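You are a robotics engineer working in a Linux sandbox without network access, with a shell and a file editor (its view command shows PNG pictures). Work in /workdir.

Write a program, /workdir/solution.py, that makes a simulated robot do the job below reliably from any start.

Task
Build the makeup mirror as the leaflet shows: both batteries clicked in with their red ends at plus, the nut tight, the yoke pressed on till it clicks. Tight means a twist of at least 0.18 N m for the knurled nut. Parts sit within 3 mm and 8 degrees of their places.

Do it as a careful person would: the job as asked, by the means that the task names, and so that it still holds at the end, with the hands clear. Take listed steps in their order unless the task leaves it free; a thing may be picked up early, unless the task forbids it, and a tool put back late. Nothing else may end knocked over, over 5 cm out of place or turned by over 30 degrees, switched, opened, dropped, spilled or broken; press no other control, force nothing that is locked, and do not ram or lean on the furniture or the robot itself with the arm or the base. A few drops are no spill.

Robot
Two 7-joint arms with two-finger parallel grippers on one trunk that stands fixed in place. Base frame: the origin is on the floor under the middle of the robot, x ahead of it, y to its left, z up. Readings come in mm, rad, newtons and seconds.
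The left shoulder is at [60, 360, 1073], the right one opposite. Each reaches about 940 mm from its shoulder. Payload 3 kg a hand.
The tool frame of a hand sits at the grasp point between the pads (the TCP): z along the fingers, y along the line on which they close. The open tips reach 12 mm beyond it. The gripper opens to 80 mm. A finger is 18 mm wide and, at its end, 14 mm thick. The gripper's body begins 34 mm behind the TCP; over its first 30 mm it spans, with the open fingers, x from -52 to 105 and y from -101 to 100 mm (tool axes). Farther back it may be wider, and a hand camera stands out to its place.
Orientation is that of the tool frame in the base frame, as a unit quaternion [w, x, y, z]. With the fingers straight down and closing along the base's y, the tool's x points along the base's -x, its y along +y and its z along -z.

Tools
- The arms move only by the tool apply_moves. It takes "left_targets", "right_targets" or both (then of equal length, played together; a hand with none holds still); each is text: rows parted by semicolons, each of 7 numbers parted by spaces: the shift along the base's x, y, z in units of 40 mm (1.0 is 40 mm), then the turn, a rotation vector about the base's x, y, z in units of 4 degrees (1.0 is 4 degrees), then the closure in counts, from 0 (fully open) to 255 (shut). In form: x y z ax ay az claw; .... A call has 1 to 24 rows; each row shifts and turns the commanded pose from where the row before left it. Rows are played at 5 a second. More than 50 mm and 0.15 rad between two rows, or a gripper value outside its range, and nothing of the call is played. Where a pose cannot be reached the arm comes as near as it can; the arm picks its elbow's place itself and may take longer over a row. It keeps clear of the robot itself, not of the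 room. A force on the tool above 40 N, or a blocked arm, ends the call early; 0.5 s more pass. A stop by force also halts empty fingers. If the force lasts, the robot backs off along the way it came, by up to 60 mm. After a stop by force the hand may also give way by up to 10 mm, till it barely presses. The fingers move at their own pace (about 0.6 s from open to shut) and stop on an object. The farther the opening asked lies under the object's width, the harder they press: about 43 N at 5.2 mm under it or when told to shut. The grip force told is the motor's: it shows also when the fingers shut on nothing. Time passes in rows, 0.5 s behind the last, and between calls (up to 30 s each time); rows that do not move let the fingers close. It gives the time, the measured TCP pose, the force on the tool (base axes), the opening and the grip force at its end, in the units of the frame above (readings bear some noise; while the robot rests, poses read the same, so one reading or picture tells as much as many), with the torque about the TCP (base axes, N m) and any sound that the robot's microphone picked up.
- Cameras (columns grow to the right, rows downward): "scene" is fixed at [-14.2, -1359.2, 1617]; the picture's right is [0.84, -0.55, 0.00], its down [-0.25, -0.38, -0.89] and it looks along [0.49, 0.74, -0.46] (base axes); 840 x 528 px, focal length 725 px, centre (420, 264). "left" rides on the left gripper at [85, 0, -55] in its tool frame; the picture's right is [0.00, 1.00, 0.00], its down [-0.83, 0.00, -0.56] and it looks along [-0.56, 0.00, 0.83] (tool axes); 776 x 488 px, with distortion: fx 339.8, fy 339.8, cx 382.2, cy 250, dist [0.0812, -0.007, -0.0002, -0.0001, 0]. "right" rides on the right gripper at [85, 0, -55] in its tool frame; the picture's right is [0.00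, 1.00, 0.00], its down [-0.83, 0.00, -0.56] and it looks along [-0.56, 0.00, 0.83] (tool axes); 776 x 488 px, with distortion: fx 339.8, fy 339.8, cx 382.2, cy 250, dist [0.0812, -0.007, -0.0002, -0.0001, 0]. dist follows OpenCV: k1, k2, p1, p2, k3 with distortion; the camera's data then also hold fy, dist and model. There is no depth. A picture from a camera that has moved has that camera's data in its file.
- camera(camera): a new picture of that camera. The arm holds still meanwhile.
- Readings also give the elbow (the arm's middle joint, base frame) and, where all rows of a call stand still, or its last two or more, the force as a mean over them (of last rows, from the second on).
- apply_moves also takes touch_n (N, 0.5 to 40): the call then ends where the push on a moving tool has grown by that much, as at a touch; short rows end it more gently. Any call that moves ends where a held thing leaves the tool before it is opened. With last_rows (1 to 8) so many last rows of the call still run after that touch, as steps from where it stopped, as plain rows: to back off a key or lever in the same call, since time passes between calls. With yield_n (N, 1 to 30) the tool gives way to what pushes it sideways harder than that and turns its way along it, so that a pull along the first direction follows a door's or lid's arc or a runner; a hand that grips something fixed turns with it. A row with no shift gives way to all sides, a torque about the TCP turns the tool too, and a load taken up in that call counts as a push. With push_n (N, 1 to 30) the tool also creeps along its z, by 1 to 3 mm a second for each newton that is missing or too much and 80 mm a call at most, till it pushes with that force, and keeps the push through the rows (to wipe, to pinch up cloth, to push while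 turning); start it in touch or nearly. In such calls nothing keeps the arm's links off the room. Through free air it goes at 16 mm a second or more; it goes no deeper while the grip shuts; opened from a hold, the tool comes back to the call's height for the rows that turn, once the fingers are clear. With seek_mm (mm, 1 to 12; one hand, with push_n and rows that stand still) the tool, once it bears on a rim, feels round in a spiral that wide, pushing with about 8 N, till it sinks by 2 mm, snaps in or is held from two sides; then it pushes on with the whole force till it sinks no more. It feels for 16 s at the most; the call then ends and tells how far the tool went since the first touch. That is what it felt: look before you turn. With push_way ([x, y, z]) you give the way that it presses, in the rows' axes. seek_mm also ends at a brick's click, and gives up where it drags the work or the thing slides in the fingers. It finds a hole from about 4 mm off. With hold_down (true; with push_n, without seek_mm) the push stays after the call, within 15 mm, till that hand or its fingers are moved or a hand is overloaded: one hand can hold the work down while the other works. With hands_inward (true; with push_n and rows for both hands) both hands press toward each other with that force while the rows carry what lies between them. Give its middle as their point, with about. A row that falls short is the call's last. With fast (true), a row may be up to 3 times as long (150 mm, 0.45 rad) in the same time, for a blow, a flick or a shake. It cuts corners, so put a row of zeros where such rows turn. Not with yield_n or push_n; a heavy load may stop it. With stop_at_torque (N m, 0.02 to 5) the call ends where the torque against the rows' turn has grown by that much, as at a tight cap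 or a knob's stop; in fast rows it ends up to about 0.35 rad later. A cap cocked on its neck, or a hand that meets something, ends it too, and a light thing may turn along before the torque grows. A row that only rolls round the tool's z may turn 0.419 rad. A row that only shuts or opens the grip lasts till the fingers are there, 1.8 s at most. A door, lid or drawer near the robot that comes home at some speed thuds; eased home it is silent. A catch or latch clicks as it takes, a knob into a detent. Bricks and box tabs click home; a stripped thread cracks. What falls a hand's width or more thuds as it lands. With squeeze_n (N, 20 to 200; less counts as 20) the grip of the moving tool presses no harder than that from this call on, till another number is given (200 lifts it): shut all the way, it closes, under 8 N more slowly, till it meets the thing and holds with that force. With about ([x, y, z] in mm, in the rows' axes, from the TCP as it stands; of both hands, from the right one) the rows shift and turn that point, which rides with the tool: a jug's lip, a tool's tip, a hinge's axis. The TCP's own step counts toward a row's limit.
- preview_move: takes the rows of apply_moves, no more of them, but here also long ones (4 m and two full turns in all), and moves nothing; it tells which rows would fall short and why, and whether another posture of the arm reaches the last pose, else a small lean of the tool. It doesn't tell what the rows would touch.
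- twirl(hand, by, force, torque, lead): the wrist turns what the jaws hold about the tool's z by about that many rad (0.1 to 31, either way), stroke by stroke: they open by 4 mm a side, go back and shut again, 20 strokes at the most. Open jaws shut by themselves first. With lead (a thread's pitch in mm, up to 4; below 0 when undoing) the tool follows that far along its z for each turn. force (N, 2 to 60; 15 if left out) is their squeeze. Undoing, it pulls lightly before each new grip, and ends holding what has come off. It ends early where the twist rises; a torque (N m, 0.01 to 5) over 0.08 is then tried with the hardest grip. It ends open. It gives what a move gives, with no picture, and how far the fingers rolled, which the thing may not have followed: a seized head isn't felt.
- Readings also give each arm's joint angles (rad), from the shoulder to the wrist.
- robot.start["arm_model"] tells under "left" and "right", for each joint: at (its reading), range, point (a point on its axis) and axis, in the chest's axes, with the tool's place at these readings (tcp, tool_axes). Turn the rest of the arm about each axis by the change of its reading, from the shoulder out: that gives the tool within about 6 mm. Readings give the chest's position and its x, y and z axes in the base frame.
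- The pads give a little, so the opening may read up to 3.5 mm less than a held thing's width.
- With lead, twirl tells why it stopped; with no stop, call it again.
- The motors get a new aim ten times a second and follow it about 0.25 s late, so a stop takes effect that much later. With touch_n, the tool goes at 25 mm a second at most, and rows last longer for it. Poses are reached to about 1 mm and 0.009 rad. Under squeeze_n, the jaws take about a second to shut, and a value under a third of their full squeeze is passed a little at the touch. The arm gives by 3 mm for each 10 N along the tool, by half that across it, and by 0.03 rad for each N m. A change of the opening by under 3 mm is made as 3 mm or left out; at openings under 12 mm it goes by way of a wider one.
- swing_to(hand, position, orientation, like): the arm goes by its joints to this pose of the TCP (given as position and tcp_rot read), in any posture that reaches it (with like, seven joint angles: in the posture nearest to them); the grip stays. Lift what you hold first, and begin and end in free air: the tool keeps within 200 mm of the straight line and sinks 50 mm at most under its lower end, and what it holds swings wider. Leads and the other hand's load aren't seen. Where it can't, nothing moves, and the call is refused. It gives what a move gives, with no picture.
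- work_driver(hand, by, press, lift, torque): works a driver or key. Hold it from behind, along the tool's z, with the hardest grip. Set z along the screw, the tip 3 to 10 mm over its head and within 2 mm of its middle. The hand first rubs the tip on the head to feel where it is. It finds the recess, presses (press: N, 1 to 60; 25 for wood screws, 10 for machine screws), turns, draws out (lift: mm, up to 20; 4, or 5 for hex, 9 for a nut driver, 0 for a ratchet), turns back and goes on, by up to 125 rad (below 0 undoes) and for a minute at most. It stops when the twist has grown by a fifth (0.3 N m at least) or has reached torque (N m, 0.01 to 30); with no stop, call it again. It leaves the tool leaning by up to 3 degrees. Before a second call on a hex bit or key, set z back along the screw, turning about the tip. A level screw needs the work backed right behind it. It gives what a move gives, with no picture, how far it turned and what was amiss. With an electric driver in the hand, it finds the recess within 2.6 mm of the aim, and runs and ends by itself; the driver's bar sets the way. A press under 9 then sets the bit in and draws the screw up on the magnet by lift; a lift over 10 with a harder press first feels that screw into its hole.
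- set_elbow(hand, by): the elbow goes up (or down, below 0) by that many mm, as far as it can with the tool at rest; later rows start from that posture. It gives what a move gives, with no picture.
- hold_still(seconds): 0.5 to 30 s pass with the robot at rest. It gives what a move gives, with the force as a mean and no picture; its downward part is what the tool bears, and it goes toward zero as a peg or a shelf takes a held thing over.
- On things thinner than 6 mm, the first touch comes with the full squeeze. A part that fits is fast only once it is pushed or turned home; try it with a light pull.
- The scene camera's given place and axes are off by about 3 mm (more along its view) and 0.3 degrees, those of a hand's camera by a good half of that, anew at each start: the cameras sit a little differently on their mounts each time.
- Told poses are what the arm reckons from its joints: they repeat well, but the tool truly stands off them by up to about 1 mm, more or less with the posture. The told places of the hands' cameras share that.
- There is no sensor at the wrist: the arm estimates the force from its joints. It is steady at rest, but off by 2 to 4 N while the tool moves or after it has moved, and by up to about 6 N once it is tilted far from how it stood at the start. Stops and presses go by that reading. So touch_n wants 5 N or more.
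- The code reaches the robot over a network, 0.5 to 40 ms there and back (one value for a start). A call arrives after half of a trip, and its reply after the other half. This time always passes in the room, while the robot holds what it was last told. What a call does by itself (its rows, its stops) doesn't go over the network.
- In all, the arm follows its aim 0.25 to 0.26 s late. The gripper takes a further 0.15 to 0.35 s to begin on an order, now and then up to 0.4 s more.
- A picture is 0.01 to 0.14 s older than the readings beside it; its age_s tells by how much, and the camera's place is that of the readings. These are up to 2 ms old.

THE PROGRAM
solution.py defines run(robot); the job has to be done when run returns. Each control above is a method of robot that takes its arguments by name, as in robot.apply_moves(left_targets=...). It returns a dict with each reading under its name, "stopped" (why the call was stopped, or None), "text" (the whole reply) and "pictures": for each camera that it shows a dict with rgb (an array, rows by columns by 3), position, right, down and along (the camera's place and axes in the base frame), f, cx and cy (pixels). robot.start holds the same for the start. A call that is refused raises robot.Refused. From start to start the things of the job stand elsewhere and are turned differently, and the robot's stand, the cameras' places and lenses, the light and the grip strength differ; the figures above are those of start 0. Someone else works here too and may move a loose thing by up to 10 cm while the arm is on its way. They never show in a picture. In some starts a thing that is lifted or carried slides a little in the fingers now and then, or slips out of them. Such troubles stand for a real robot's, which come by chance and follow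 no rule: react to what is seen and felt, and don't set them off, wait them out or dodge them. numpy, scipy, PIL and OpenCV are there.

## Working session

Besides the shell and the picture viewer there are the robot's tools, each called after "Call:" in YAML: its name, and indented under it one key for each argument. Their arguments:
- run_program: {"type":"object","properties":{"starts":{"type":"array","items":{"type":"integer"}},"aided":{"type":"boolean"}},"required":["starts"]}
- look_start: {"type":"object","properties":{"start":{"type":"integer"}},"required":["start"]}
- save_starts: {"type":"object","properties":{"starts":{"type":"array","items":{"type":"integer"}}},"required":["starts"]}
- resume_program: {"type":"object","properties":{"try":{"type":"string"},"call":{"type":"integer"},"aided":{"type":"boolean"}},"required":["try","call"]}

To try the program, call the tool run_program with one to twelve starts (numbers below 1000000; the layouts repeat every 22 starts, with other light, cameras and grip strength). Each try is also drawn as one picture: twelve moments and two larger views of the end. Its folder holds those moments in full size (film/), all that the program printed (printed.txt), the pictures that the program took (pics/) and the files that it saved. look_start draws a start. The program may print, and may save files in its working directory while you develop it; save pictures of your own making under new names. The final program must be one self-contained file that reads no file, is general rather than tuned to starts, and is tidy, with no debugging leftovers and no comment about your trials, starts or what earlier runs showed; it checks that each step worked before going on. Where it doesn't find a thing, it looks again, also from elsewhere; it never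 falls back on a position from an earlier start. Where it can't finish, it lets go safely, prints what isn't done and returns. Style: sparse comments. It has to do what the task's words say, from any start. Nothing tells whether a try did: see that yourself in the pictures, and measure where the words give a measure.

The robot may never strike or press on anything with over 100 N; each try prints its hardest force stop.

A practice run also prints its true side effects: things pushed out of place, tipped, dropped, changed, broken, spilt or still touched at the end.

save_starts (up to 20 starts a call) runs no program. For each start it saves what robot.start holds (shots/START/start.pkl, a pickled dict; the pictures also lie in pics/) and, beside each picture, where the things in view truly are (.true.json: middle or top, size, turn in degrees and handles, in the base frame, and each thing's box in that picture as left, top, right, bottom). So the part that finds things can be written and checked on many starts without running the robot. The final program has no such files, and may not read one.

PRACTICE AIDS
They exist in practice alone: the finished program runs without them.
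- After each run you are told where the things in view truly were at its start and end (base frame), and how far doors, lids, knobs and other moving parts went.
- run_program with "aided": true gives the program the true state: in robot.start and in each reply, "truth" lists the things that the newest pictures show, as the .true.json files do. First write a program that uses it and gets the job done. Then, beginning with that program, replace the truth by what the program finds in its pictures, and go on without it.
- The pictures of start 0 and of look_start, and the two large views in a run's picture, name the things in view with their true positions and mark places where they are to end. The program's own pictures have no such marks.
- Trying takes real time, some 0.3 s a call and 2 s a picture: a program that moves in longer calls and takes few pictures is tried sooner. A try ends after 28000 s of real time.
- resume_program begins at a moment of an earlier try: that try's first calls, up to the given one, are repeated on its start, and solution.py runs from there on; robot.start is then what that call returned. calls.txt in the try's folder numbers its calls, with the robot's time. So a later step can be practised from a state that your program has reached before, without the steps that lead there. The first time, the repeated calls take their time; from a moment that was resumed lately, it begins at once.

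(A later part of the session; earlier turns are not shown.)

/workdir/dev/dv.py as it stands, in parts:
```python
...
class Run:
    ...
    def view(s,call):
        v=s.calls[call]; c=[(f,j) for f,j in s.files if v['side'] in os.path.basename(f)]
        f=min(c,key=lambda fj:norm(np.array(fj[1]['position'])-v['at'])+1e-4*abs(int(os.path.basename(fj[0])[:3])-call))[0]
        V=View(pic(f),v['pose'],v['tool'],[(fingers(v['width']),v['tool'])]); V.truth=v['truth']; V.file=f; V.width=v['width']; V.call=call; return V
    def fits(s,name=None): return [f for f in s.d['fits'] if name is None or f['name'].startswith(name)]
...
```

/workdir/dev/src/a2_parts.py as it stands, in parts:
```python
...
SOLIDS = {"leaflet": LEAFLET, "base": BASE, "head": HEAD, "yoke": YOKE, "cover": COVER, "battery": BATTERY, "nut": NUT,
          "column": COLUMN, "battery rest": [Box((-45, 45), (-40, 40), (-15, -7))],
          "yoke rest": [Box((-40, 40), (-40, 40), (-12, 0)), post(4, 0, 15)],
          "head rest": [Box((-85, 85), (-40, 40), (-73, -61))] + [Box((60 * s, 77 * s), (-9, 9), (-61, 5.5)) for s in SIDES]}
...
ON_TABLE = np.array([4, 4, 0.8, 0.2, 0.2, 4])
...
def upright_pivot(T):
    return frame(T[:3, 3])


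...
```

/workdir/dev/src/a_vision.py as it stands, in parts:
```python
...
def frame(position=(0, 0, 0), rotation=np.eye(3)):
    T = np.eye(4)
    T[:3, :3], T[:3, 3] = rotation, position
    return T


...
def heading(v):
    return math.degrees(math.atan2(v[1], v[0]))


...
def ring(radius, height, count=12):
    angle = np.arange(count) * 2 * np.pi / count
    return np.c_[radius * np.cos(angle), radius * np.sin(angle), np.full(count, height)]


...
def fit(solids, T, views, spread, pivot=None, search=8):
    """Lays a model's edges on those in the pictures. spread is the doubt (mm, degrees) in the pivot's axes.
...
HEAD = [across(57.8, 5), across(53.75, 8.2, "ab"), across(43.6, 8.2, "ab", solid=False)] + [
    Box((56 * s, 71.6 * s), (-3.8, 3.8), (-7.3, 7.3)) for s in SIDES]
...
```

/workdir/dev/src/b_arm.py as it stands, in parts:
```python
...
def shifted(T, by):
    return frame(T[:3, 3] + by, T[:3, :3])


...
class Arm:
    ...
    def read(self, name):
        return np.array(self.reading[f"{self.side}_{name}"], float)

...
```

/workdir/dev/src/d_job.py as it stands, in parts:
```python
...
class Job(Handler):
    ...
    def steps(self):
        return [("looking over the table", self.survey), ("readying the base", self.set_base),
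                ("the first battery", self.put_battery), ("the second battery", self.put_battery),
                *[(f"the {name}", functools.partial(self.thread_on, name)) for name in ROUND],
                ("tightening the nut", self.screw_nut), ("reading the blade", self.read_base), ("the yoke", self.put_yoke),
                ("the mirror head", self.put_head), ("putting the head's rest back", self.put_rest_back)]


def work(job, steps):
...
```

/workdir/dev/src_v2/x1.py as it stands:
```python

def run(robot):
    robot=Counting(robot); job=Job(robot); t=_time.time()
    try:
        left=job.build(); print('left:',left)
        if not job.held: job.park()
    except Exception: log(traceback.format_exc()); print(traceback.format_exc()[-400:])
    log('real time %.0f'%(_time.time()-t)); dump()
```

```bash
cd /workdir; cat dev/src/x1.py dev/src/x2.py dev/src/z_debug.py dev/mc.py dev/build.py dev/mk
```

```text
def run(robot):
    robot=Counting(robot); job=Job(robot); t=_time.time()
    rng=np.random.default_rng(int(abs(robot.start['right_position'][0])*10)+1)
    for n in STRESS: DROPS[n]=[rng.uniform(.15,.95)]
    try: work(job, job.steps())
    except Exception: log(traceback.format_exc()); print(traceback.format_exc()[-400:])
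    log('real time %.0f'%(_time.time()-t)); dump()
STRESS=('yoke','head')

def run(robot):
    robot=Counting(robot); job=resumed(robot,'028_start13','the second battery'); arm=job.left; arm.opening=0
    try:
        G=stand(695.4,-249.9,803.3,hand(135,42)); S=arm.pose
        st=[S,shifted(S,72*Z)]; st+= [shifted(T,140*unit((arm.shoulder-T[:3,3])*(1,1,0))) for T in (st[1],shifted(G,77*Z))]+[shifted(G,77*Z),G]
        P=sum([arm.route(a,b) for a,b in zip(st,st[1:])],[]); print(len(P))
        print(robot.preview_move(left_targets=';'.join(arm.rows(S,P[5:29])))['text'])
        print(robot.preview_move(left_targets=';'.join(arm.rows(S,st[1:])))['text'])
        for i in range(0,len(P),3):
            arm.play(P[i:i+3]); p=arm.posture(arm.pose)
            print(f1(arm.pose[:3,3]),f1(np.degrees(arm.read('joint angles'))),'est %.0f %.0f slack %.0f'%(p.bend,p.roll,arm.slack(arm.pose)))
        print(arm.reading['text'][-300:])
    except Exception: log(traceback.format_exc()); print(traceback.format_exc()[-600:])
    dump()


import pickle, traceback, time as _time
def extra(r): return [l[:120] for l in r['text'].split('\n') if not l.startswith(('left','right','chest','time','head pan','stops so'))]
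def f1(v): return '('+' '.join('%.1f'%x for x in np.ravel(v))+')'
def f2(v): return '('+' '.join('%.2f'%x for x in np.ravel(v))+')'
CALLS=[0]; JOINTS=[]; FITS=[]; VIEWS=[]; STATES={}
def log(*a):
    with open('log.txt','a') as f: print('[%d]'%CALLS[0],*a,file=f)
def log_move(arm,goal,n,options):
    e=arm.pose[:3,3]-goal[:3,3]
    log('  mv',arm.side[0],'t%.0f'%arm.reading['time_s'],n,f1(arm.pose[:3,3]),'y%.0f'%tilt_and_yaw(arm.pose)[1],'e',f1(e),'%.1f'%gap(arm.pose,goal)[1],'F',f1(arm.read('ft_force')),'Tz %.2f'%arm.read('wrist_torque')[2],'w%.1f'%arm.width,' '.join('%s=%s'%kv for kv in options.items()),extra(arm.reading) or '')
TN=dict(leaflet='mirror leaflet',base='mirror base',head='mirror head',yoke='yoke',cover='battery cover',battery='battery',nut='knurled nut',column='column')
MID=dict(base=54.5,cover=19.5,column=12.5,nut=6,yoke=45.5,head=0,battery=0,leaflet=0)
def note_pose(tag,key,T,robot):
    if 'rest' in key: return log(tag,key,f1(T[:3,3]),'%.1f'%heading(T[:,0]),[(t['centre'],t['yaw'],t['tilt']) for t in robot.truth if t['name']=='mirror rest'])
    n=key.split()[0]; c=apply(T,MID[n]*Z); t=[t for t in robot.truth if t['name']==TN[n]]; s=''
    if t and n!='leaflet':
        t=min(t,key=lambda t:norm(c-t['centre'])); s='err '+f1(c-t['centre'])+('' if n in ROUND else ' yaw %.1f'%((heading(T[:,0])-t['yaw']+90)%180-90))
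    log(tag,key,f1(T[:3,3]),'%.1f'%heading(T[:,0]),s)
def note_view(view,arm):
    view.call=CALLS[0]; VIEWS.append(dict(call=CALLS[0],side=arm.side,pose=view.pose,tool=view.tool,width=arm.width,at=view.picture['position'],truth=arm.robot.truth))
    log('look',arm.side[0],'|'.join('%s %s y%d t%d'%(t['name'].split()[-1],f1(t['centre']).replace('.0',''),t['yaw'],t['tilt']) for t in arm.robot.truth if 'rest' not in t['name'] and 'leaf' not in t['name'] and norm(np.array(t['centre'])-view.tool[:3,3])<170))
def note_fit(name,view,T0,T,share,solids=None):
    FITS.append(dict(name=name,call=getattr(view,'call',0),T0=T0,T=T,share=share))
def dump():
    pickle.dump(dict(joints=JOINTS,fits=FITS,views=VIEWS,states=STATES),open('dbg.pkl','wb'))
def save_state(job,tag):
    STATES[tag]=pickle.loads(pickle.dumps(dict(call=CALLS[0],job={k:(tuple(v) if k=='grip' and v else v) for k,v in job.__dict__.items() if k not in('robot','left','right','views','arm')},active=job.arm.side,views=[(v.picture,v.pose,v.tool) for v in job.views] if tag.startswith('looking') else None,arms={a.side:dict(wood=a.wood,calibrated=a.calibrated,told_mount=a.told_mount,mount=a.mount,opening=a.opening,shoulder=a.shoulder,roll_range=a.roll_range) for a in(job.left,job.right)})))
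    log('=====',tag)
def note_nut(job):
    y={t['name']:t['yaw'] for t in job.robot.truth}
    if 'knurled nut' in y and 'mirror base' in y: log('nut rel %.0f'%((y['mirror base']-y['knurled nut'])%360),'base',y['mirror base'])
DROPS={}
def drop_test(job,poses):
    n=job.held and kind(job.held)
    if DROPS.get(n) and len(poses)>6:
        k=max(1,round(DROPS[n].pop(0)*len(poses))); arm=job.arm; arm.play(poses[:k]); arm.jaws(min(80,arm.width+12)); arm.jaws(0); log('DROPPED',n,f1(arm.pose[:3,3])); raise Trouble('dropped on purpose')
    return poses
class Counting:
    def __init__(s,r): s._r=r; s.start=r.start; s.Refused=r.Refused; s.truth=r.start.get('truth',[])
    def __getattr__(s,n):
        f=getattr(s._r,n)
        def g(**k):
            CALLS[0]+=1; r=f(**k)
            if 'right_joint angles' in r: JOINTS.append({k:v for k,v in r.items() if k.split('_',1)[-1] in ('position','tcp_rot','joint angles','elbow')}|dict(call=CALLS[0]))
            if r.get('truth'): s.truth=r['truth']
            return r
        return g
def resumed(robot,run,tag,root=None):
    st=pickle.load(open('/workdir/runs/%s/dbg.pkl'%run,'rb'))['states'][tag]
    job=Job.__new__(Job); job.robot=robot; job.__dict__.update(st['job']); CALLS[0]=st['call']; job.grip=job.grip and Grip(*job.grip)
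    for side in('left','right'):
        a=Arm.__new__(Arm); a.robot=robot; a.side=side; a.clicked=False; a.__dict__.update(st['arms'][side]); setattr(job,side,a)
    job.arm=getattr(job,st['active']); job.views=[View(*v) for v in pickle.load(open('/workdir/runs/%s/dbg.pkl'%(root or run),'rb'))['states']['looking over the table']['views']]
    r=robot.hold_still(seconds=0.5); job.left.reading=job.right.reading=r
    return job
# offline Monte Carlo of the regrasp planner: mc.py name count [seed]
exec(open('/workdir/dev/dv.py').read())
import time,collections
RUNS=['028_start%d'%s for s in (9,11,12,13,14,15,17,18,19,20)]+['026_start%d'%s for s in (0,5,6,7)]
BEFORE={'battery':'readying the base','cover':'the second battery','column':'the cover','nut':'the column','yoke':'reading the blade','head':'the yoke'}
off.Fake.preview_move=lambda s,**k:{'text':'every row is in reach'}
class Done(Exception): pass
def seats_of(name):
    if name=='battery': return [stand(0,y,38)@s for y in (-SLOT,SLOT) for s in ROLLED]
    h=PARTS[name].seat+10*(name=='nut')
    return [stand(0,0,h)@s for s in (ANY_YAW if name in ROUND else HALF_TURN)]
_c={}
def job(run,name):
    j=off.job_of(m,run,BEFORE[name]); j.failed_grips=[]; j.grip=None
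    if run not in _c:
        _c.clear(); _c[run]=[View(*v) for v in pickle.load(open('/workdir/runs/%s/dbg.pkl'%run,'rb'))['states']['looking over the table']['views']]
    j.views=_c[run]; j.arm=j.right; j.use=lambda a:None
    return j
def trial(run,name,rng,lay):
    j=job(run,name); key='battery 1' if name=='battery' else name
    a,b=j.loose[key][:3,3],j.base[:3,3]; tree=cKDTree(j.obstacles(key)[:,:2])
    while True:
        spot=(a+rng.uniform(0,1.1)*(b-a)+rng.normal(size=3)*45)*(1,1,0); T=laid_at(name,frame(rotation=turn(Z,rng.uniform(0,360)))@lay,spot)
        if spot[0]>540 and tree.query(apply(T,SKINS[name])[:,:2])[0].min()>2.5: break
    if name=='battery' and rng.random()<.5:   # rolls till it meets something
        d=T[:3,1]*rng.choice([-1,1])
        for _ in range(120):
            if tree.query(apply(shifted(T,d),SKINS[name])[:,:2])[0].min()<1.5 or T[0,3]<540: break
            T=shifted(T,d)
    j.loose[key]=T; steps=[]
    def pick(k,g): steps.append('w%.0f'%g.width); j.last=g
    def put_down(place,ways): j.loose[key]=place; steps.append('put')
    j.pick,j.put_down=pick,put_down; j.pull_rest=lambda t:None; t=time.time()
    try: j.fetch([key],seats_of(name)); r=' '.join(steps)
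    except m.Trouble as e: r='FAIL '+' '.join(steps)
    return r,time.time()-t,T
if __name__=='__main__':
    name=sys.argv[1]; rng=np.random.default_rng(int(sys.argv[3]) if len(sys.argv)>3 else 0)
    lays=[l for l,_ in PARTS[name].lays]
    lays={"head":lays[3:],'yoke':lays[1:]}.get(name,lays)
    C=collections.defaultdict(list)
    for run in RUNS:
        for i,lay in enumerate(lays):
            for _ in range(int(sys.argv[2])):
                r,t,T=trial(run,name,rng,lay); C[i,r].append(t)
                if 'FAIL' in r: print(run,name,i,r,T[:3,3].round(),round(heading(T[:,0])),'%.0fs'%t,flush=True)
    for k in sorted(C): print(name,k,len(C[k]),'t mean %.1f max %.1f'%(np.mean(C[k]),np.max(C[k])))
import sys
# usage: build.py [final] files...
a=sys.argv[1:]; final=a and a[0]=='final'
if final: a=a[1:]
src=''.join(open('/workdir/dev/src/'+f+'.py').read() for f in a)
if final: src=''.join(l for l in src.splitlines(True) if not l.rstrip().endswith('#D'))
else: src+=open('/workdir/dev/src/z_debug.py').read()
open('/workdir/solution.py','w').write(src); compile(src,'s','exec'); print(len(src.splitlines()),'lines')
#!/bin/bash
cd /workdir; python3 dev/build.py a_vision a2_parts b_arm c_plan d_job ${1:-x1}
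```

```bash
cd /workdir; cat > dev/src/e_run.py <<'EOF'


def run(robot):
    job = Job(robot)
    work(job, job.steps())
EOF
sed -i "s/^STRESS=.*/STRESS=()/" dev/src/x1.py; dev/mk; cat dev/sm dev/lg; cat dev/off.py dev/dv.py dev/ed.py
```

```text
1912 lines
#!/bin/bash
# sm RUN : per-start summary
for d in /workdir/runs/$1*; do echo "== $(basename $d)"; grep -E "${2:-TROUBLE|Traceback|Error|poor|real time|click|left to go|seat |wall|base goes|confirm|turn 0}" $d/log.txt | grep -v " mv " | sed -E 's/ \([0-9. -]+\) [-0-9.]+ err/ err/' | cut -c1-110 | tr '\n' ';' | sed 's/;\[/; [/g'; echo; done
#!/bin/bash
# lg RUN [from-pattern] : compact log
d=$(ls -d /workdir/runs/$1*|head -1)
sed -n "/${2:-.}/,\$p" $d/log.txt | sed -E "s/ \(right hand\)| \(left hand\)//; s/the force on the tool changed by as much as was asked.*/touch/; s/(look .).*(\|[^|]*)$/\1 ..\2/; s/push_way=\[0, 0, -1\]//" | cut -c1-${3:-170}
import sys,pickle,importlib.util,numpy as np,os
def load(path='/workdir/solution.py'):
    spec=importlib.util.spec_from_file_location('sol',path); m=importlib.util.module_from_spec(spec); sys.modules['sol']=m; spec.loader.exec_module(m)
    m.log=lambda *a: print(*a)
    return m
class Fake:
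    Refused=Exception
    def __init__(s,start): s.start=pickle.load(open('/workdir/shots/%d/start.pkl'%start,'rb')); s.truth=[]
def job_of(m,run,tag):
    d=pickle.load(open('/workdir/runs/%s/dbg.pkl'%run,'rb')); st=d['states'][tag]
    j=m.Job(Fake(int(run.split('start')[1])%22)); j.__dict__.update(st['job'])
    for a in (j.left,j.right): a.__dict__.update(st['arms'][a.side])
    return j
def true_job(m,s):
    import layouts
    L=layouts.layout(s); j=m.Job(Fake(s)); j.wall=520.
    def P(n,z): t=L[n]; return m.frame((*t['centre'][:2],z),m.turn(m.Z,t['yaw']))
    j.loose={'base':P('mirror base',740),'cover':P('battery cover',740),'column':P('column',740),'nut':P('knurled nut',740),'yoke':P('yoke',752),'head':P('mirror head',813),'battery 1':P('b0',755),'battery 2':P('b1',755)}
    j.rests={'yoke':j.loose['yoke'],'head':j.loose['head'],'battery':P('battery rest',755)}
    f='/workdir/dev/leaflets.pkl'
    if os.path.exists(f) and s%22 in pickle.load(open(f,'rb')): j.loose['leaflet']=pickle.load(open(f,'rb'))[s%22]
    return j
# dev: load the views of a run with truth
import sys,glob,json,pickle,os; sys.path.insert(0,'/workdir/dev')
import off, numpy as np, cv2
from PIL import Image
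m=off.load(); m.log=lambda *a:None
globals().update({k:v for k,v in m.__dict__.items() if not k.startswith('__')})
np.set_printoptions(precision=2,suppress=True,linewidth=170)
def rundir(run): return sorted(glob.glob('/workdir/runs/%s'%run) or glob.glob('/workdir/runs/%s*'%run))[0]
def pic(f):
    p=json.load(open(f[:-4]+'.json')); p['rgb']=np.array(Image.open(f).convert('RGB')); return p
class Run:
    def __init__(s,run):
        s.dir=rundir(run); s.d=pickle.load(open(s.dir+'/dbg.pkl','rb'))
        s.files=[(f[:-5]+'.png',json.load(open(f))) for f in sorted(glob.glob(s.dir+'/pics/*.json')) if 'scene' not in f and 'true' not in f]
        s.calls={v['call']:v for v in s.d['views']}
    def view(s,call):
        v=s.calls[call]; c=[(f,j) for f,j in s.files if v['side'] in os.path.basename(f)]
        f=min(c,key=lambda fj:norm(np.array(fj[1]['position'])-v['at'])+1e-4*abs(int(os.path.basename(fj[0])[:3])-call))[0]
        V=View(pic(f),v['pose'],v['tool'],[(fingers(v['width']),v['tool'])]); V.truth=v['truth']; V.file=f; V.width=v['width']; V.call=call; return V
    def fits(s,name=None): return [f for f in s.d['fits'] if name is None or f['name'].startswith(name)]
def overlay(v,items,size=500,pad=1.2,rot=True,dots=True):
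    Q=[]
    for solids,T in items:
        eye=apply(inv(T),v.eye); W=apply(T,outline(solids,eye,norm(eye)/90)[0]); Q.append(v.project(W[v.sees(W)]))
    q=np.concatenate(Q)
    if len(q)==0: return np.zeros((size,size,3),np.uint8)
    mid=(q.min(0)+q.max(0))/2; k=size/(max((q.max(0)-q.min(0)).max(),30)*pad)*(-1 if rot else 1)
    M=np.array([[k,0,size/2-k*mid[0]],[0,k,size/2-k*mid[1]]])
    im=cv2.warpAffine(v.picture['rgb'],M,(size,size),flags=cv2.INTER_CUBIC)
    if dots:
      for p in q@M[:,:2].T+M[:,2]: cv2.circle(im,(int(round(p[0]*8)),int(round(p[1]*8))),8,(0,255,0),-1,cv2.LINE_AA,3)
    return im
def show(ims,cols=2,out='/tmp/a.png'):
    ims=list(ims)
    while len(ims)%cols: ims.append(np.zeros_like(ims[0]))
    Image.fromarray(np.vstack([np.hstack(ims[i:i+cols]) for i in range(0,len(ims),cols)])).save(out)
def sub(p,*pairs):
    p='/workdir/dev/src/'+p+'.py'; s=open(p).read()
    for a,b in zip(pairs[::2],pairs[1::2]):
        assert s.count(a)==1,(s.count(a),a); s=s.replace(a,b)
    open(p,'w').write(s)
def put(p,name,text):
    "replace the def of that name"
    import re
    p='/workdir/dev/src/'+p+'.py'; s=open(p).read()
    m=list(re.finditer(r'^( *)def %s\(.*\n(?:(?:\1 .*)?\n)*'%name,s,re.M)); assert len(m)==1,(len(m),name); m=m[0]
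    tail=len(m.group(0))-len(m.group(0).rstrip('\n'))
    open(p,'w').write(s[:m.start()]+text.strip('\n')+'\n'*tail+s[m.end():] if text.strip() else s[:m.start()]+s[m.end():])
```

Call:
run_program:
  starts: [0,5,6,20,21,30]
  aided: true

```text
start 0: the program ran to its end; ended at 583 s after 408 calls; force stops 2, the hardest at 40 N; side effects: none; picture: runs/034_start0/film.png
truly, at the start (base frame, mm): mirror base middle [769.0, -129.0, 794.0], turned 3.0 degrees; battery cover middle [863.0, 87.0, 759.0], turned 119.0 degrees; column middle [647.0, -167.0, 752.0], turned -60.0 degrees; mirror head middle [913.0, -521.0, 813.0], turned -76.0 degrees; battery middle [648.0, 5.0, 755.0], turned -93.0 degrees; battery middle [692.0, 3.0, 755.0], turned 87.0 degrees; knurled nut middle [702.0, 102.0, 746.0], turned 33.0 degrees; yoke middle [637.0, -433.0, 797.0], turned -58.0 degrees; battery rest middle [670.0, 4.0, 746.0], turned -93.0 degrees; yoke rest middle [637.0, -433.0, 752.0], turned -58.0 degrees
truly, at the end (base frame, mm): mirror base middle [756.0, -224.0, 794.0], turned -13.0 degrees; battery cover middle [756.0, -224.0, 775.0], turned 17.0 degrees; column middle [756.0, -224.0, 807.0], turned -86.0 degrees; mirror head middle [757.0, -224.0, 919.0], turned -13.0 degrees; battery middle [762.0, -197.0, 767.0], turned -12.0 degrees; knurled nut middle [756.0, -224.0, 826.0], turned -54.0 degrees; yoke middle [756.0, -224.0, 880.0], turned -13.0 degrees; yoke rest middle [637.0, -433.0, 752.0], turned -63.0 degrees
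the first battery: the base is not where it was
the mirror head: the head rest is not where it was
The mirror is built.

start 5: the program ran to its end; ended at 468 s after 321 calls; force stops 0; side effects: none; picture: runs/034_start5/film.png
truly, at the start (base frame, mm): mirror base middle [666.0, -227.0, 794.0], turned -177.0 degrees; battery cover middle [837.0, -140.0, 759.0], turned -176.0 degrees; column middle [763.0, -1.0, 752.0], turned 67.0 degrees; mirror head middle [953.0, -515.0, 813.0], turned -89.0 degrees; battery middle [596.0, -61.0, 755.0], turned -86.0 degrees; battery middle [640.0, -57.0, 755.0], turned 94.0 degrees; knurled nut middle [753.0, 88.0, 746.0], turned -50.0 degrees; yoke middle [733.0, -456.0, 797.0], turned -106.0 degrees; yoke rest middle [733.0, -456.0, 752.0], turned -106.0 degrees; battery rest middle [618.0, -59.0, 746.0], turned -86.0 degrees
truly, at the end (base frame, mm): mirror base middle [664.0, -222.0, 794.0], turned 167.0 degrees; battery cover middle [664.0, -222.0, 775.0], turned 120.0 degrees; column middle [664.0, -222.0, 807.0], turned -31.0 degrees; mirror head middle [663.0, -222.0, 919.0], turned -11.0 degrees; battery middle [658.0, -249.0, 767.0], turned 168.0 degrees; battery middle [670.0, -196.0, 767.0], turned 168.0 degrees; knurled nut middle [664.0, -222.0, 826.0], turned 155.0 degrees; yoke middle [664.0, -222.0, 880.0], turned -11.0 degrees; yoke rest middle [733.0, -456.0, 752.0], turned -107.0 degrees
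The mirror is built.

start 6: the program ran to its end; ended at 703 s after 512 calls; force stops 0; side effects: none; picture: runs/034_start6/film.png
truly, at the start (base frame, mm): mirror base middle [791.0, -170.0, 794.0], turned 149.0 degrees; battery cover middle [853.0, 37.0, 759.0], turned 128.0 degrees; column middle [664.0, 167.0, 752.0], turned -121.0 degrees; mirror head middle [960.0, -403.0, 813.0], turned -62.0 degrees; battery middle [620.0, 74.0, 755.0], turned -82.0 degrees; battery middle [664.0, 81.0, 755.0], turned 98.0 degrees; knurled nut middle [654.0, 258.0, 746.0], turned -157.0 degrees; yoke middle [625.0, -434.0, 797.0], turned -86.0 degrees; battery rest middle [642.0, 78.0, 746.0], turned -82.0 degrees
truly, at the end (base frame, mm): mirror base middle [807.0, -197.0, 794.0], turned 167.0 degrees; battery cover middle [806.0, -197.0, 775.0], turned 177.0 degrees; column middle [807.0, -197.0, 807.0], turned -92.0 degrees; mirror head middle [808.0, -198.0, 919.0], turned -12.0 degrees; battery middle [801.0, -223.0, 767.0], turned 168.0 degrees; battery middle [813.0, -171.0, 767.0], turned 167.0 degrees; knurled nut middle [807.0, -197.0, 826.0], turned 85.0 degrees; yoke middle [807.0, -197.0, 880.0], turned -12.0 degrees; yoke rest middle [625.0, -434.0, 752.0], turned -92.0 degrees
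readying the base: the base's turn was not seen
the column: stopped in row 10 (right hand): the held thing left the tool; the comm
the column: the column is not on the base
the mirror head: the head rest is not where it was
The mirror is built.

start 20: the program ran to its end; ended at 431 s after 292 calls; force stops 0; side effects: none; picture: runs/034_start20/film.png
truly, at the start (base frame, mm): mirror base middle [704.0, -151.0, 794.0], turned -80.0 degrees; battery cover middle [631.0, 263.0, 759.0], turned -31.0 degrees; column middle [730.0, 2.0, 752.0], turned -144.0 degrees; mirror head middle [816.0, -497.0, 813.0], turned -88.0 degrees; battery middle [608.0, 49.0, 755.0], turned -112.0 degrees; battery middle [649.0, 32.0, 755.0], turned 68.0 degrees; knurled nut middle [779.0, 102.0, 746.0], turned -126.0 degrees; yoke middle [651.0, -500.0, 797.0], turned -59.0 degrees; yoke rest middle [651.0, -500.0, 752.0], turned -59.0 degrees; battery rest middle [628.0, 41.0, 746.0], turned -112.0 degrees; mirror rest middle [816.0, -497.0, 779.0], turned -88.0 degrees
truly, at the end (base frame, mm): mirror base middle [706.0, -147.0, 794.0], turned -97.0 degrees; battery cover middle [706.0, -146.0, 775.0], turned -143.0 degrees; column middle [706.0, -147.0, 807.0], turned -171.0 degrees; mirror head middle [706.0, -148.0, 919.0], turned -96.0 degrees; battery middle [732.0, -150.0, 767.0], turned -98.0 degrees; battery middle [679.0, -144.0, 767.0], turned -96.0 degrees; knurled nut middle [706.0, -147.0, 826.0], turned 106.0 degrees; yoke middle [706.0, -147.0, 880.0], turned -96.0 degrees; yoke rest middle [652.0, -499.0, 752.0], turned -60.0 degrees
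The mirror is built.

start 21: the program ran to its end; ended at 467 s after 324 calls; force stops 0; side effects: none; picture: runs/034_start21/film.png
truly, at the start (base frame, mm): mirror base middle [733.0, -159.0, 794.0], turned 57.0 degrees; battery cover middle [718.0, 243.0, 759.0], turned 43.0 degrees; column middle [535.0, 231.0, 752.0], turned 47.0 degrees; mirror head middle [750.0, -467.0, 813.0], turned -80.0 degrees; battery middle [671.0, 82.0, 755.0], turned -105.0 degrees; battery middle [714.0, 70.0, 755.0], turned 75.0 degrees; knurled nut middle [546.0, 159.0, 746.0], turned -25.0 degrees; yoke middle [618.0, -383.0, 797.0], turned -73.0 degrees; battery rest middle [693.0, 76.0, 746.0], turned -105.0 degrees; yoke rest middle [618.0, -383.0, 752.0], turned -73.0 degrees
truly, at the end (base frame, mm): mirror base middle [732.0, -157.0, 794.0], turned 43.0 degrees; battery cover middle [732.0, -157.0, 775.0], turned -82.0 degrees; column middle [732.0, -157.0, 807.0], turned -1.0 degrees; mirror head middle [732.0, -157.0, 919.0], turned 44.0 degrees; battery middle [751.0, -177.0, 767.0], turned 44.0 degrees; battery middle [714.0, -137.0, 768.0], turned 43.0 degrees; knurled nut middle [732.0, -157.0, 826.0], turned -84.0 degrees; yoke middle [732.0, -157.0, 880.0], turned -136.0 degrees; yoke rest middle [615.0, -383.0, 752.0], turned -75.0 degrees; mirror rest middle [749.0, -467.0, 779.0], turned -80.0 degrees
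the yoke: stopped in row 3 (right hand): the held thing left the tool; the comma
The mirror is built.

start 30: the program ran to its end; ended at 457 s after 315 calls; force stops 0; side effects: none; picture: runs/034_start30/film.png
truly, at the start (base frame, mm): mirror base middle [692.0, -198.0, 794.0], turned 173.0 degrees; battery cover middle [755.0, 148.0, 759.0], turned 139.0 degrees; column middle [738.0, -12.0, 752.0], turned -43.0 degrees; mirror head middle [838.0, -478.0, 813.0], turned -123.0 degrees; battery middle [527.0, 0.0, 755.0], turned -106.0 degrees; battery middle [570.0, -12.0, 755.0], turned 74.0 degrees; knurled nut middle [677.0, 328.0, 746.0], turned 160.0 degrees; yoke middle [633.0, -388.0, 797.0], turned -59.0 degrees; battery rest middle [548.0, -6.0, 746.0], turned -106.0 degrees; yoke rest middle [633.0, -388.0, 752.0], turned -59.0 degrees
truly, at the end (base frame, mm): mirror base middle [697.0, -199.0, 794.0], turned 153.0 degrees; battery cover middle [697.0, -198.0, 775.0], turned 142.0 degrees; column middle [697.0, -198.0, 807.0], turned -72.0 degrees; mirror head middle [697.0, -199.0, 919.0], turned -26.0 degrees; knurled nut middle [697.0, -199.0, 826.0], turned 76.0 degrees; yoke middle [697.0, -199.0, 880.0], turned -26.0 degrees; yoke rest middle [633.0, -388.0, 752.0], turned -59.0 degrees
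The mirror is built.
```

```bash
cd /workdir; cat /tmp/mc1.txt; for s in 0 6; do echo == $s; dev/lg 034_start$s "===== the yoke" 190 | grep -v " mv \|look\|way" | head -40; done
```

```text
028_start11 head 0 FAIL  [ 819. -341.  748.] 174 0s
028_start12 head 0 FAIL  [ 762. -328.  748.] 70 0s
028_start18 head 0 FAIL  [ 804. -351.  748.] -172 0s
028_start18 head 0 FAIL  [ 804. -372.  748.] 169 0s
028_start19 head 0 FAIL  [ 899. -368.  748.] 16 0s
== 0
[329] ===== the yoke
[331] plan right head 8.8 w 16.0 yaw 103 tilt 40 yaw 168 tilt 40
[331] rest goes by 30 0
 905. 905. 905. 905. 905. 905. 905. 905.]
[338] measure 0.72 head rest (915.7 -522.6 812.8) -76.3 [([913.0, -521.0, 779.0], -76.0, 0)]
[348] measure 0.17 head rest (887.8 -516.8 813.1) -75.6 [([892.0, -514.0, 779.0], -75.0, 0)]
[348] TROUBLE the mirror head the head rest is not where it was
[352] preview right hand would fall short: row 6, 7, 8, 9, 10, 11, 12, 13, 14, 15, 16, 17, 18, 19 (row 6: joint 5, 6 at its end (1 is at the shoulder); short by 1.0 mm and 0.07 rad; another 
[353] preview right hand would fall short: row 12, 13, 14, 15, 16, 17, 18, 19, 20, 21, 22, 23, 24 (row 12: joint 5, 6 at its end (1 is at the shoulder); short by 2.0 mm and 0.07 rad; another
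[354] preview right hand would fall short: row 11, 12, 13, 14, 15, 16, 17, 18 (row 11: joint 5, 7 at its end (1 is at the shoulder); short by 5.0 mm and 0.349 rad; another posture of the arm
[360] sightings head 0.64 (892.7 -514.5 811.3) z1.00 0.18 (892.6 -514.5 811.2) z-0.99 0.16 (892.7 -514.5 811.2) z-1.00 0.16 (892.6 -514.5 811.3) z1.00
[363] confirm 0.74 0.74
[363] note head (892.4 -514.6 811.1) 104.5 err (0.4 -0.6 -1.9) yaw -0.5
[365] plan right head 11.2 w 16.0 yaw 105 tilt 50 yaw 168 tilt 50
[369] measure 0.83 head (891.8 -516.9 811.9) 104.8 err (-0.2 -2.9 -1.1) yaw -0.2
[371] measure 0.84 head (891.9 -516.9 812.6) 104.8 err (-0.1 -2.9 -0.4) yaw -0.2
[376] hold head 0.79 0.79 (-0.1 -0.3 -0.6 -0.2 -0.1 -0.4) (-0.2 -0.3 -0.6 -0.2 -0.1 -0.4)
[376] held head (892.2 -516.9 837.9) 104.9 err (0.2 -2.9 -0.1) yaw -0.1
[381] hold head 0.80 0.80 (-0.2 -0.3 -0.7 -0.3 0.2 -0.5) (-0.2 -0.3 -0.7 -0.3 0.2 -0.5)
[381] held head (759.2 -227.4 961.7) 167.7 err (2.2 -1.4 -0.3) yaw 0.7
[381] measure 0.99 base (758.4 -226.7 740.4) -12.6 err (2.3 -2.2 0.9) yaw 0.4
[386] left to go -0.9
[390] measure 0.90 base (757.9 -226.9 741.3) -12.4 err (1.8 -2.5 1.8) yaw 0.6
[390] seat head 0.79 (-0.6 0.2 -0.4 -0.1 -0.3 -0.0)
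[390] note head (758.1 -225.8 919.9) 167.6 err (1.1 -1.8 0.9) yaw 0.6
[390] ===== the mirror head
[396] measure 0.72 head rest (893.9 -514.5 813.0) 104.9 [([892.0, -514.0, 779.0], -75.0, 0)]
[404] measure 0.72 head rest (912.8 -519.7 813.2) 102.6 [([910.0, -519.0, 779.0], -78.0, 0)]
[404] note head rest (912.8 -519.7 813.2) 102.6 [([910.0, -519.0, 779.0], -78.0, 0)]
[404] ===== putting the head's rest back
[405] preview right hand would fall short: row 8, 9, 10, 11, 12, 13, 14, 15 (row 8: joint 7 at its end (1 is at the shoulder); short by 43.0 mm and 0.279 rad; another posture of the arm reac
 1043. 1069. 1094. 1116. 1120. 1120. 1120.]
[408] real time 728
== 6
[432] ===== the yoke
[434] plan right head 9.3 w 16.0 yaw 118 tilt 40 yaw 167 tilt 39
[436] plan right head 9.6 w 16.0 yaw 118 tilt 40 yaw 167 tilt 39
[438] plan right head 12.6 w 16.0 yaw 118 tilt 50 yaw 167 tilt 49
[440] plan right head 6.4 w 16.0 yaw 118 tilt 30 yaw 167 tilt 29
[440] rest goes by 60 0
 905. 905. 905. 905. 905. 905. 905.]
[447] measure 0.70 head rest (961.0 -404.2 812.6) 118.1 [([960.0, -403.0, 779.0], -62.0, 0)]
[455] measure 0.16 head rest (899.5 -401.6 813.1) 119.3 [([908.0, -393.0, 779.0], -58.0, 0)]
[455] TROUBLE the mirror head the head rest is not where it was
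[464] sightings head 0.60 (908.5 -393.9 812.0) z1.00 0.07 (894.6 -378.4 812.6) z1.00 0.06 (908.5 -393.9 811.9) z-1.00 0.05 (908.5 -393.9 811.9) z-1.00
[467] confirm 0.77 0.77
[467] note head (908.4 -394.0 812.0) 122.0 err (0.4 0.0 -1.0) yaw -0.0
[469] plan right head 7.8 w 16.0 yaw 122 tilt 40 yaw 167 tilt 39
[473] measure 0.87 head (908.3 -395.7 812.4) 122.2 err (0.3 -1.7 -0.6) yaw 0.2
[475] measure 0.85 head (908.5 -396.3 812.6) 122.2 err (0.5 -2.3 -0.4) yaw 0.2
[480] hold head 0.81 0.82 (-0.5 -0.3 0.3 -0.6 -0.7 -0.8) (-1.1 -0.3 -0.0 -0.6 -0.0 -0.8)
[480] held head (907.4 -397.8 836.5) 122.3 err (0.4 -2.8 -0.5) yaw 0.3
[485] hold head 0.79 0.79 (-0.7 -0.3 -0.6 -0.4 0.1 -0.5) (-1.0 -0.3 -0.8 -0.4 0.6 -0.5)
[485] held head (809.2 -200.1 962.2) 167.4 err (1.2 -2.1 0.2) yaw 0.4
[485] measure 0.93 base (807.7 -199.4 740.6) 167.7 err (1.3 -2.4 1.1) yaw -0.3
[489] left to go 0.3
[493] measure 0.95 base (808.2 -198.8 741.0) 167.6 err (1.6 -1.9 1.5) yaw 0.6
[493] seat head 0.82 (-0.0 0.6 -0.3 0.1 0.9 0.0)
[493] note head (809.4 -199.7 919.7) 167.6 err (1.4 -1.7 0.7) yaw -0.4
[493] ===== the mirror head
  980.  965.  935.  905.  905.  905.  905.  905.  905.  905.  905.]
[501] measure 0.73 head rest (908.5 -395.6 812.5) 122.2 [([906.0, -395.0, 779.0], -58.0, 0)]
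[509] measure 0.72 head rest (957.4 -405.1 812.4) 117.3 [([956.0, -404.0, 779.0], -63.0, 0)]
[509] note head rest (957.4 -405.1 812.4) 117.3 [([956.0, -404.0, 779.0], -63.0, 0)]
[509] ===== putting the head's rest back
[512] real time 821
```

```bash
cd /workdir; dev/lg 034_start21 "===== reading the blade" 190 | head -70
```

```text
[226] ===== reading the blade
[228] plan right yoke 6.2 w 20.9 yaw 88 tilt 0 yaw 24 tilt 0
[230] way False 0 32 [905. 905. 905. 905. 905. 905. 905.]
[231]   mv r t356 20 (617.0 -382.5 837.3) y89 e (0.0 -0.3 -0.3) 0.4 F (-0.4 1.0 0.2) Tz -0.04 w79.9  
[232] look r ..|yoke (618 -383 797) y-73 t0
[232] measure 0.61 yoke (616.5 -382.8 751.4) 107.6 err (-1.5 0.3 -0.1) yaw 0.6
[233]   mv r t358 5 (616.8 -382.7 789.8) y89 e (0.3 0.1 0.2) 0.3 F (1.4 1.6 -0.4) Tz 0.04 w79.9  
[234] look r ..|yoke (618 -383 797) y-73 t0
[234] measure 0.55 yoke (616.5 -383.2 751.7) 107.2 err (-1.4 -0.1 0.2) yaw 0.2
[235]   mv r t359 2 (616.7 -382.8 789.9) y89 e (-0.1 -0.1 0.1) 0.0 F (1.4 1.6 -0.3) Tz 0.04 w49.0  
[236]   mv r t361 7 (616.3 -383.2 767.7) y88 e (-0.2 -0.0 0.1) 0.3 F (1.3 -0.2 0.1) Tz 0.04 w49.0 touch_n=10 
[237]   mv r t363 2 (616.3 -383.3 767.9) y88 e (0.0 -0.1 0.2) 0.0 F (1.3 -0.6 0.4) Tz 0.05 w21.4  
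[238]   mv r t364 5 (616.5 -382.8 792.4) y88 e (0.2 0.5 -0.5) 0.0 F (1.3 -1.1 -1.0) Tz 0.01 w21.4  
[239] look r ..|yoke (616 -382 822) y-79 t1
[239] hold yoke 0.65 0.64 (1.4 0.1 0.0 0.8 1.4 -0.8) (1.5 0.1 -0.0 0.9 1.4 -0.8)
[239] held yoke (615.4 -383.4 776.4) 100.1 err (-1.2 -0.4 -0.1) yaw -0.9
[242] way False 0 20 [820. 820. 805. 820. 880. 895. 895.]
[243]   mv r t366 14 (624.5 -367.5 819.8) y84 e (-107.6 -211.4 -71.2) 53.3 F (0.2 -0.4 -0.1) Tz -0.09 w0.0  ['stopped in row 3: the held thing left the tool; the commanded pose is now the me
[243] TROUBLE the yoke stopped in row 3: the held thing left the tool; the commanded pose is now the measured one
[245]   mv r t369 2 (624.6 -367.2 820.0) y84 e (0.0 0.0 0.0) 0.0 F (0.4 -0.7 0.1) Tz -0.09 w21.1  
[246]   mv r t370 2 (624.6 -367.2 820.0) y84 e (0.0 0.0 0.0) 0.0 F (0.5 -0.7 0.1) Tz -0.11 w35.0  
[247]   mv r t372 6 (624.7 -367.0 849.5) y84 e (0.1 0.2 -0.5) 0.0 F (-0.4 -0.4 0.7) Tz -0.13 w35.0  
[248] way False 0 32 [905. 905. 905. 905. 905. 913. 926. 938. 951. 964. 970.]
[250]   mv r t378 25 (588.1 -281.7 969.3) y-68 e (0.1 -0.5 -0.6) 0.2 F (0.9 -2.5 -0.8) Tz 0.00 w79.9  
[251] look r 
[252] way False 0 32 [970. 974. 978. 982. 986. 989.]
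[253]   mv r t381 12 (635.4 -371.0 988.4) y-8 e (0.1 0.2 -0.2) 0.5 F (-0.1 -0.6 -0.2) Tz -0.06 w79.9  
[254] look r 
[255] way False 0 32 [988. 988. 984. 980. 976. 972.]
[256]   mv r t384 12 (566.6 -444.8 969.4) y52 e (-0.2 -0.4 -0.5) 0.2 F (-0.3 0.5 0.3) Tz -0.05 w79.9  
[257] look r 
[257] sightings yoke 0.49 (614.8 -382.8 751.1) z1.00 0.43 (614.4 -382.9 751.1) z1.00 0.42 (614.4 -382.9 751.1) z1.00 0.42 (614.4 -382.9 751.1) z1.00
[258] way False 0 32 [969. 967. 953. 940.]
[259]   mv r t391 7 (583.6 -395.2 937.4) y21 e (0.2 0.2 0.0) 0.3 F (0.8 -1.2 -0.1) Tz 0.10 w79.9  
[260] look r yoke (616 -383 797) y-73 t0
[260] confirm 0.59 0.59
[260] note yoke (614.7 -382.7 751.5) 107.0 err (-1.0 0.4 0.0) yaw -0.0
[262] plan right yoke 6.3 w 20.9 yaw 88 tilt 0 yaw 24 tilt 0
[264] way False 0 32 [937. 934. 915. 905. 905. 905.]
[265]   mv r t395 15 (615.7 -382.6 838.5) y88 e (0.4 0.1 -0.0) 0.4 F (1.5 -1.0 0.9) Tz 0.05 w79.9  
[266] look r ..|yoke (616 -383 797) y-73 t0
[266] measure 0.60 yoke (614.9 -383.0 751.1) 106.9 err (-0.9 0.1 -0.4) yaw -0.1
[267]   mv r t396 5 (614.5 -382.9 790.9) y88 e (-0.7 0.0 0.4) 0.3 F (1.7 -0.8 1.2) Tz 0.05 w79.9  
[268] look r ..|yoke (616 -383 797) y-73 t0
[268] measure 0.57 yoke (614.7 -383.6 751.3) 106.5 err (-1.0 -0.5 -0.2) yaw -0.5
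[269]   mv r t398 2 (614.3 -383.1 790.7) y88 e (-0.2 -0.2 -0.2) 0.1 F (1.5 -0.5 1.5) Tz 0.07 w49.0  
[270]   mv r t400 7 (615.6 -383.5 768.8) y87 e (0.7 0.0 0.3) 0.1 F (-0.2 0.0 1.7) Tz -0.03 w49.0 touch_n=10 
[271]   mv r t401 2 (615.4 -383.3 768.6) y88 e (-0.2 0.2 -0.2) 0.3 F (-0.8 -0.3 0.9) Tz -0.09 w20.7  
[272]   mv r t403 5 (615.2 -383.4 793.8) y88 e (-0.2 -0.1 0.2) 0.0 F (-0.6 -0.3 -1.1) Tz -0.09 w20.7  
[273] look r ..|yoke (616 -383 823) y-79 t1
[273] hold yoke 0.65 0.65 (1.2 0.1 -0.5 0.6 0.5 -1.0) (1.3 0.1 -0.6 0.6 0.5 -1.0)
[273] held yoke (613.6 -383.7 777.3) 99.9 err (-2.4 -0.2 -0.2) yaw -1.1
[276] way False 0 19 [820. 820. 805. 820. 880. 895. 895.]
[277]   mv r t406 14 (732.2 -156.1 891.5) y30 e (0.2 0.2 -0.2) 0.1 F (-1.6 -0.1 -1.0) Tz -0.08 w20.7  
[278] look r ..|yoke (733 -156 920) y-137 t1
[278] hold yoke 0.62 0.62 (0.9 0.1 -0.2 0.3 0.4 -0.9) (1.0 0.1 -0.3 0.3 0.4 -0.9)
[278] held yoke (730.9 -155.7 874.1) 42.4 err (-1.7 0.1 -0.4) yaw -0.6
[278] measure 0.79 base (731.0 -156.4 739.9) 42.6 err (-1.0 0.4 0.4) yaw 0.6
[279]   mv r t408 1 (732.0 -157.2 891.8) y30 e (0.1 -0.6 -0.1) 0.2 F (-1.5 0.0 -1.1) Tz -0.14 w20.7  
[280]   mv r t409 1 (731.8 -156.9 877.8) y31 e (-0.1 -0.3 -0.1) 0.3 F (0.9 -0.6 -0.3) Tz -0.02 w20.7 touch_n=10 
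[281]   mv r t410 1 (732.0 -156.2 870.6) y30 e (0.1 0.4 0.7) 0.3 F (0.8 0.6 -0.9) Tz -0.01 w20.7 touch_n=10 
[282]   mv r t411 12 (732.2 -156.1 864.0) y30 e (0.2 0.1 21.1) 0.0 F (0.5 -0.6 -0.1) Tz 0.01 w20.7 touch_n=8 ['stopped in row 6: touch
[282] left to go 13.1
[283] look r ..|yoke (733 -156 893) y-137 t1
[283] hold yoke 0.62 0.63 (1.1 0.1 -0.5 0.7 0.5 -0.9) (1.2 0.1 -0.5 0.7 0.5 -0.9)
[283] held yoke (730.9 -155.9 847.0) 42.3 err (-2.3 0.2 -0.5) yaw -0.7
[284]   mv r t415 3 (731.8 -156.9 852.1) y30 e (-0.4 -0.8 -11.9) 0.7 F (0.4 -0.2 1.5) Tz 0.16 w20.7 push_n=10 seek_mm=6  ['the right tool went since the first touch: [-0.3, -0.7, -11.8]', 's
[285]   mv r t417 6 (731.8 -156.9 852.1) y30 e (0.0 0.0 9.2) 0.1 F (0.3 -0.3 1.2) Tz 0.13 w20.7 touch_n=8 ['stopped in row 4: touch
[285] left to go 1.2
[286]   mv r t418 2 (732.3 -157.0 851.6) y30 e (0.5 -0.1 -0.5) 0.0 F (0.2 -0.1 0.2) Tz 0.01 w38.8  
```

```bash
cd /workdir; cat > /tmp/t1.py <<'EOF'
exec(open('/workdir/dev/dv.py').read())
import time
for run,call in (('034_start0',348),('034_start6',455)):
    R=Run(run); v=R.view(call); f=[f for f in R.fits('head rest') if f['call']==call][0]
    sol=SOLIDS['head rest']+HEAD; T0=f['T0']
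    for search,spread in ((14,ON_TABLE),(30,ON_TABLE*(2,2,1,1,1,1)),(45,ON_TABLE*(2,2,1,1,1,1)),(60,ON_TABLE*(2,2,1,1,1,1))):
        t=time.time(); T,s=fit(sol,T0,[v],spread,upright_pivot(T0),search); print(run,search,T[:3,3],heading(T[:,0]),s,time.time()-t)
    t=time.time(); r=max((fit(sol,shifted(T0,d),[v],ON_TABLE,frame(T0[:3,3]+d),14) for d in ring(7,0,6)),key=lambda o:o[1]); print(r[0][:3,3],r[1],time.time()-t)
EOF
python3 /tmp/t1.py; cat /tmp/mc1.txt; ps aux | grep mc.py
```

```text
034_start0 14 [ 887.84 -516.83  813.07] -75.6488039424617 0.16818740017301634 0.10251212120056152
034_start0 30 [ 893.61 -515.32  812.89] -75.27870700033651 0.6420851133220007 0.08243250846862793
034_start0 45 [ 893.61 -515.31  812.89] -75.27588794504508 0.6492833805671496 0.09327936172485352
034_start0 60 [ 893.62 -515.31  812.89] -75.26935634142338 0.6491279430263405 0.09412479400634766
[ 893.62 -515.31  812.89] 0.6471378386437843 0.44678664207458496
034_start6 14 [ 899.46 -401.56  813.07] 119.26634739819185 0.16368654020879614 0.06905460357666016
034_start6 30 [ 909.31 -395.09  812.73] 121.63526042615553 0.5504006242390428 0.07542634010314941
034_start6 45 [ 909.71 -394.79  812.58] 122.1929386710685 0.6501701825211894 0.0832362174987793
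034_start6 60 [ 909.72 -394.79  812.59] 122.19367603378423 0.6506471189172881 0.09312582015991211
[ 909.69 -394.8   812.58] 0.6562757643749222 0.3991680145263672
028_start11 head 0 FAIL  [ 819. -341.  748.] 174 0s
028_start12 head 0 FAIL  [ 762. -328.  748.] 70 0s
028_start18 head 0 FAIL  [ 804. -351.  748.] -172 0s
028_start18 head 0 FAIL  [ 804. -372.  748.] 169 0s
028_start19 head 0 FAIL  [ 899. -368.  748.] 16 0s
agent     8881  0.0  0.0   4320  2652 ?        S    03:18   0:00 grep mc.py
```

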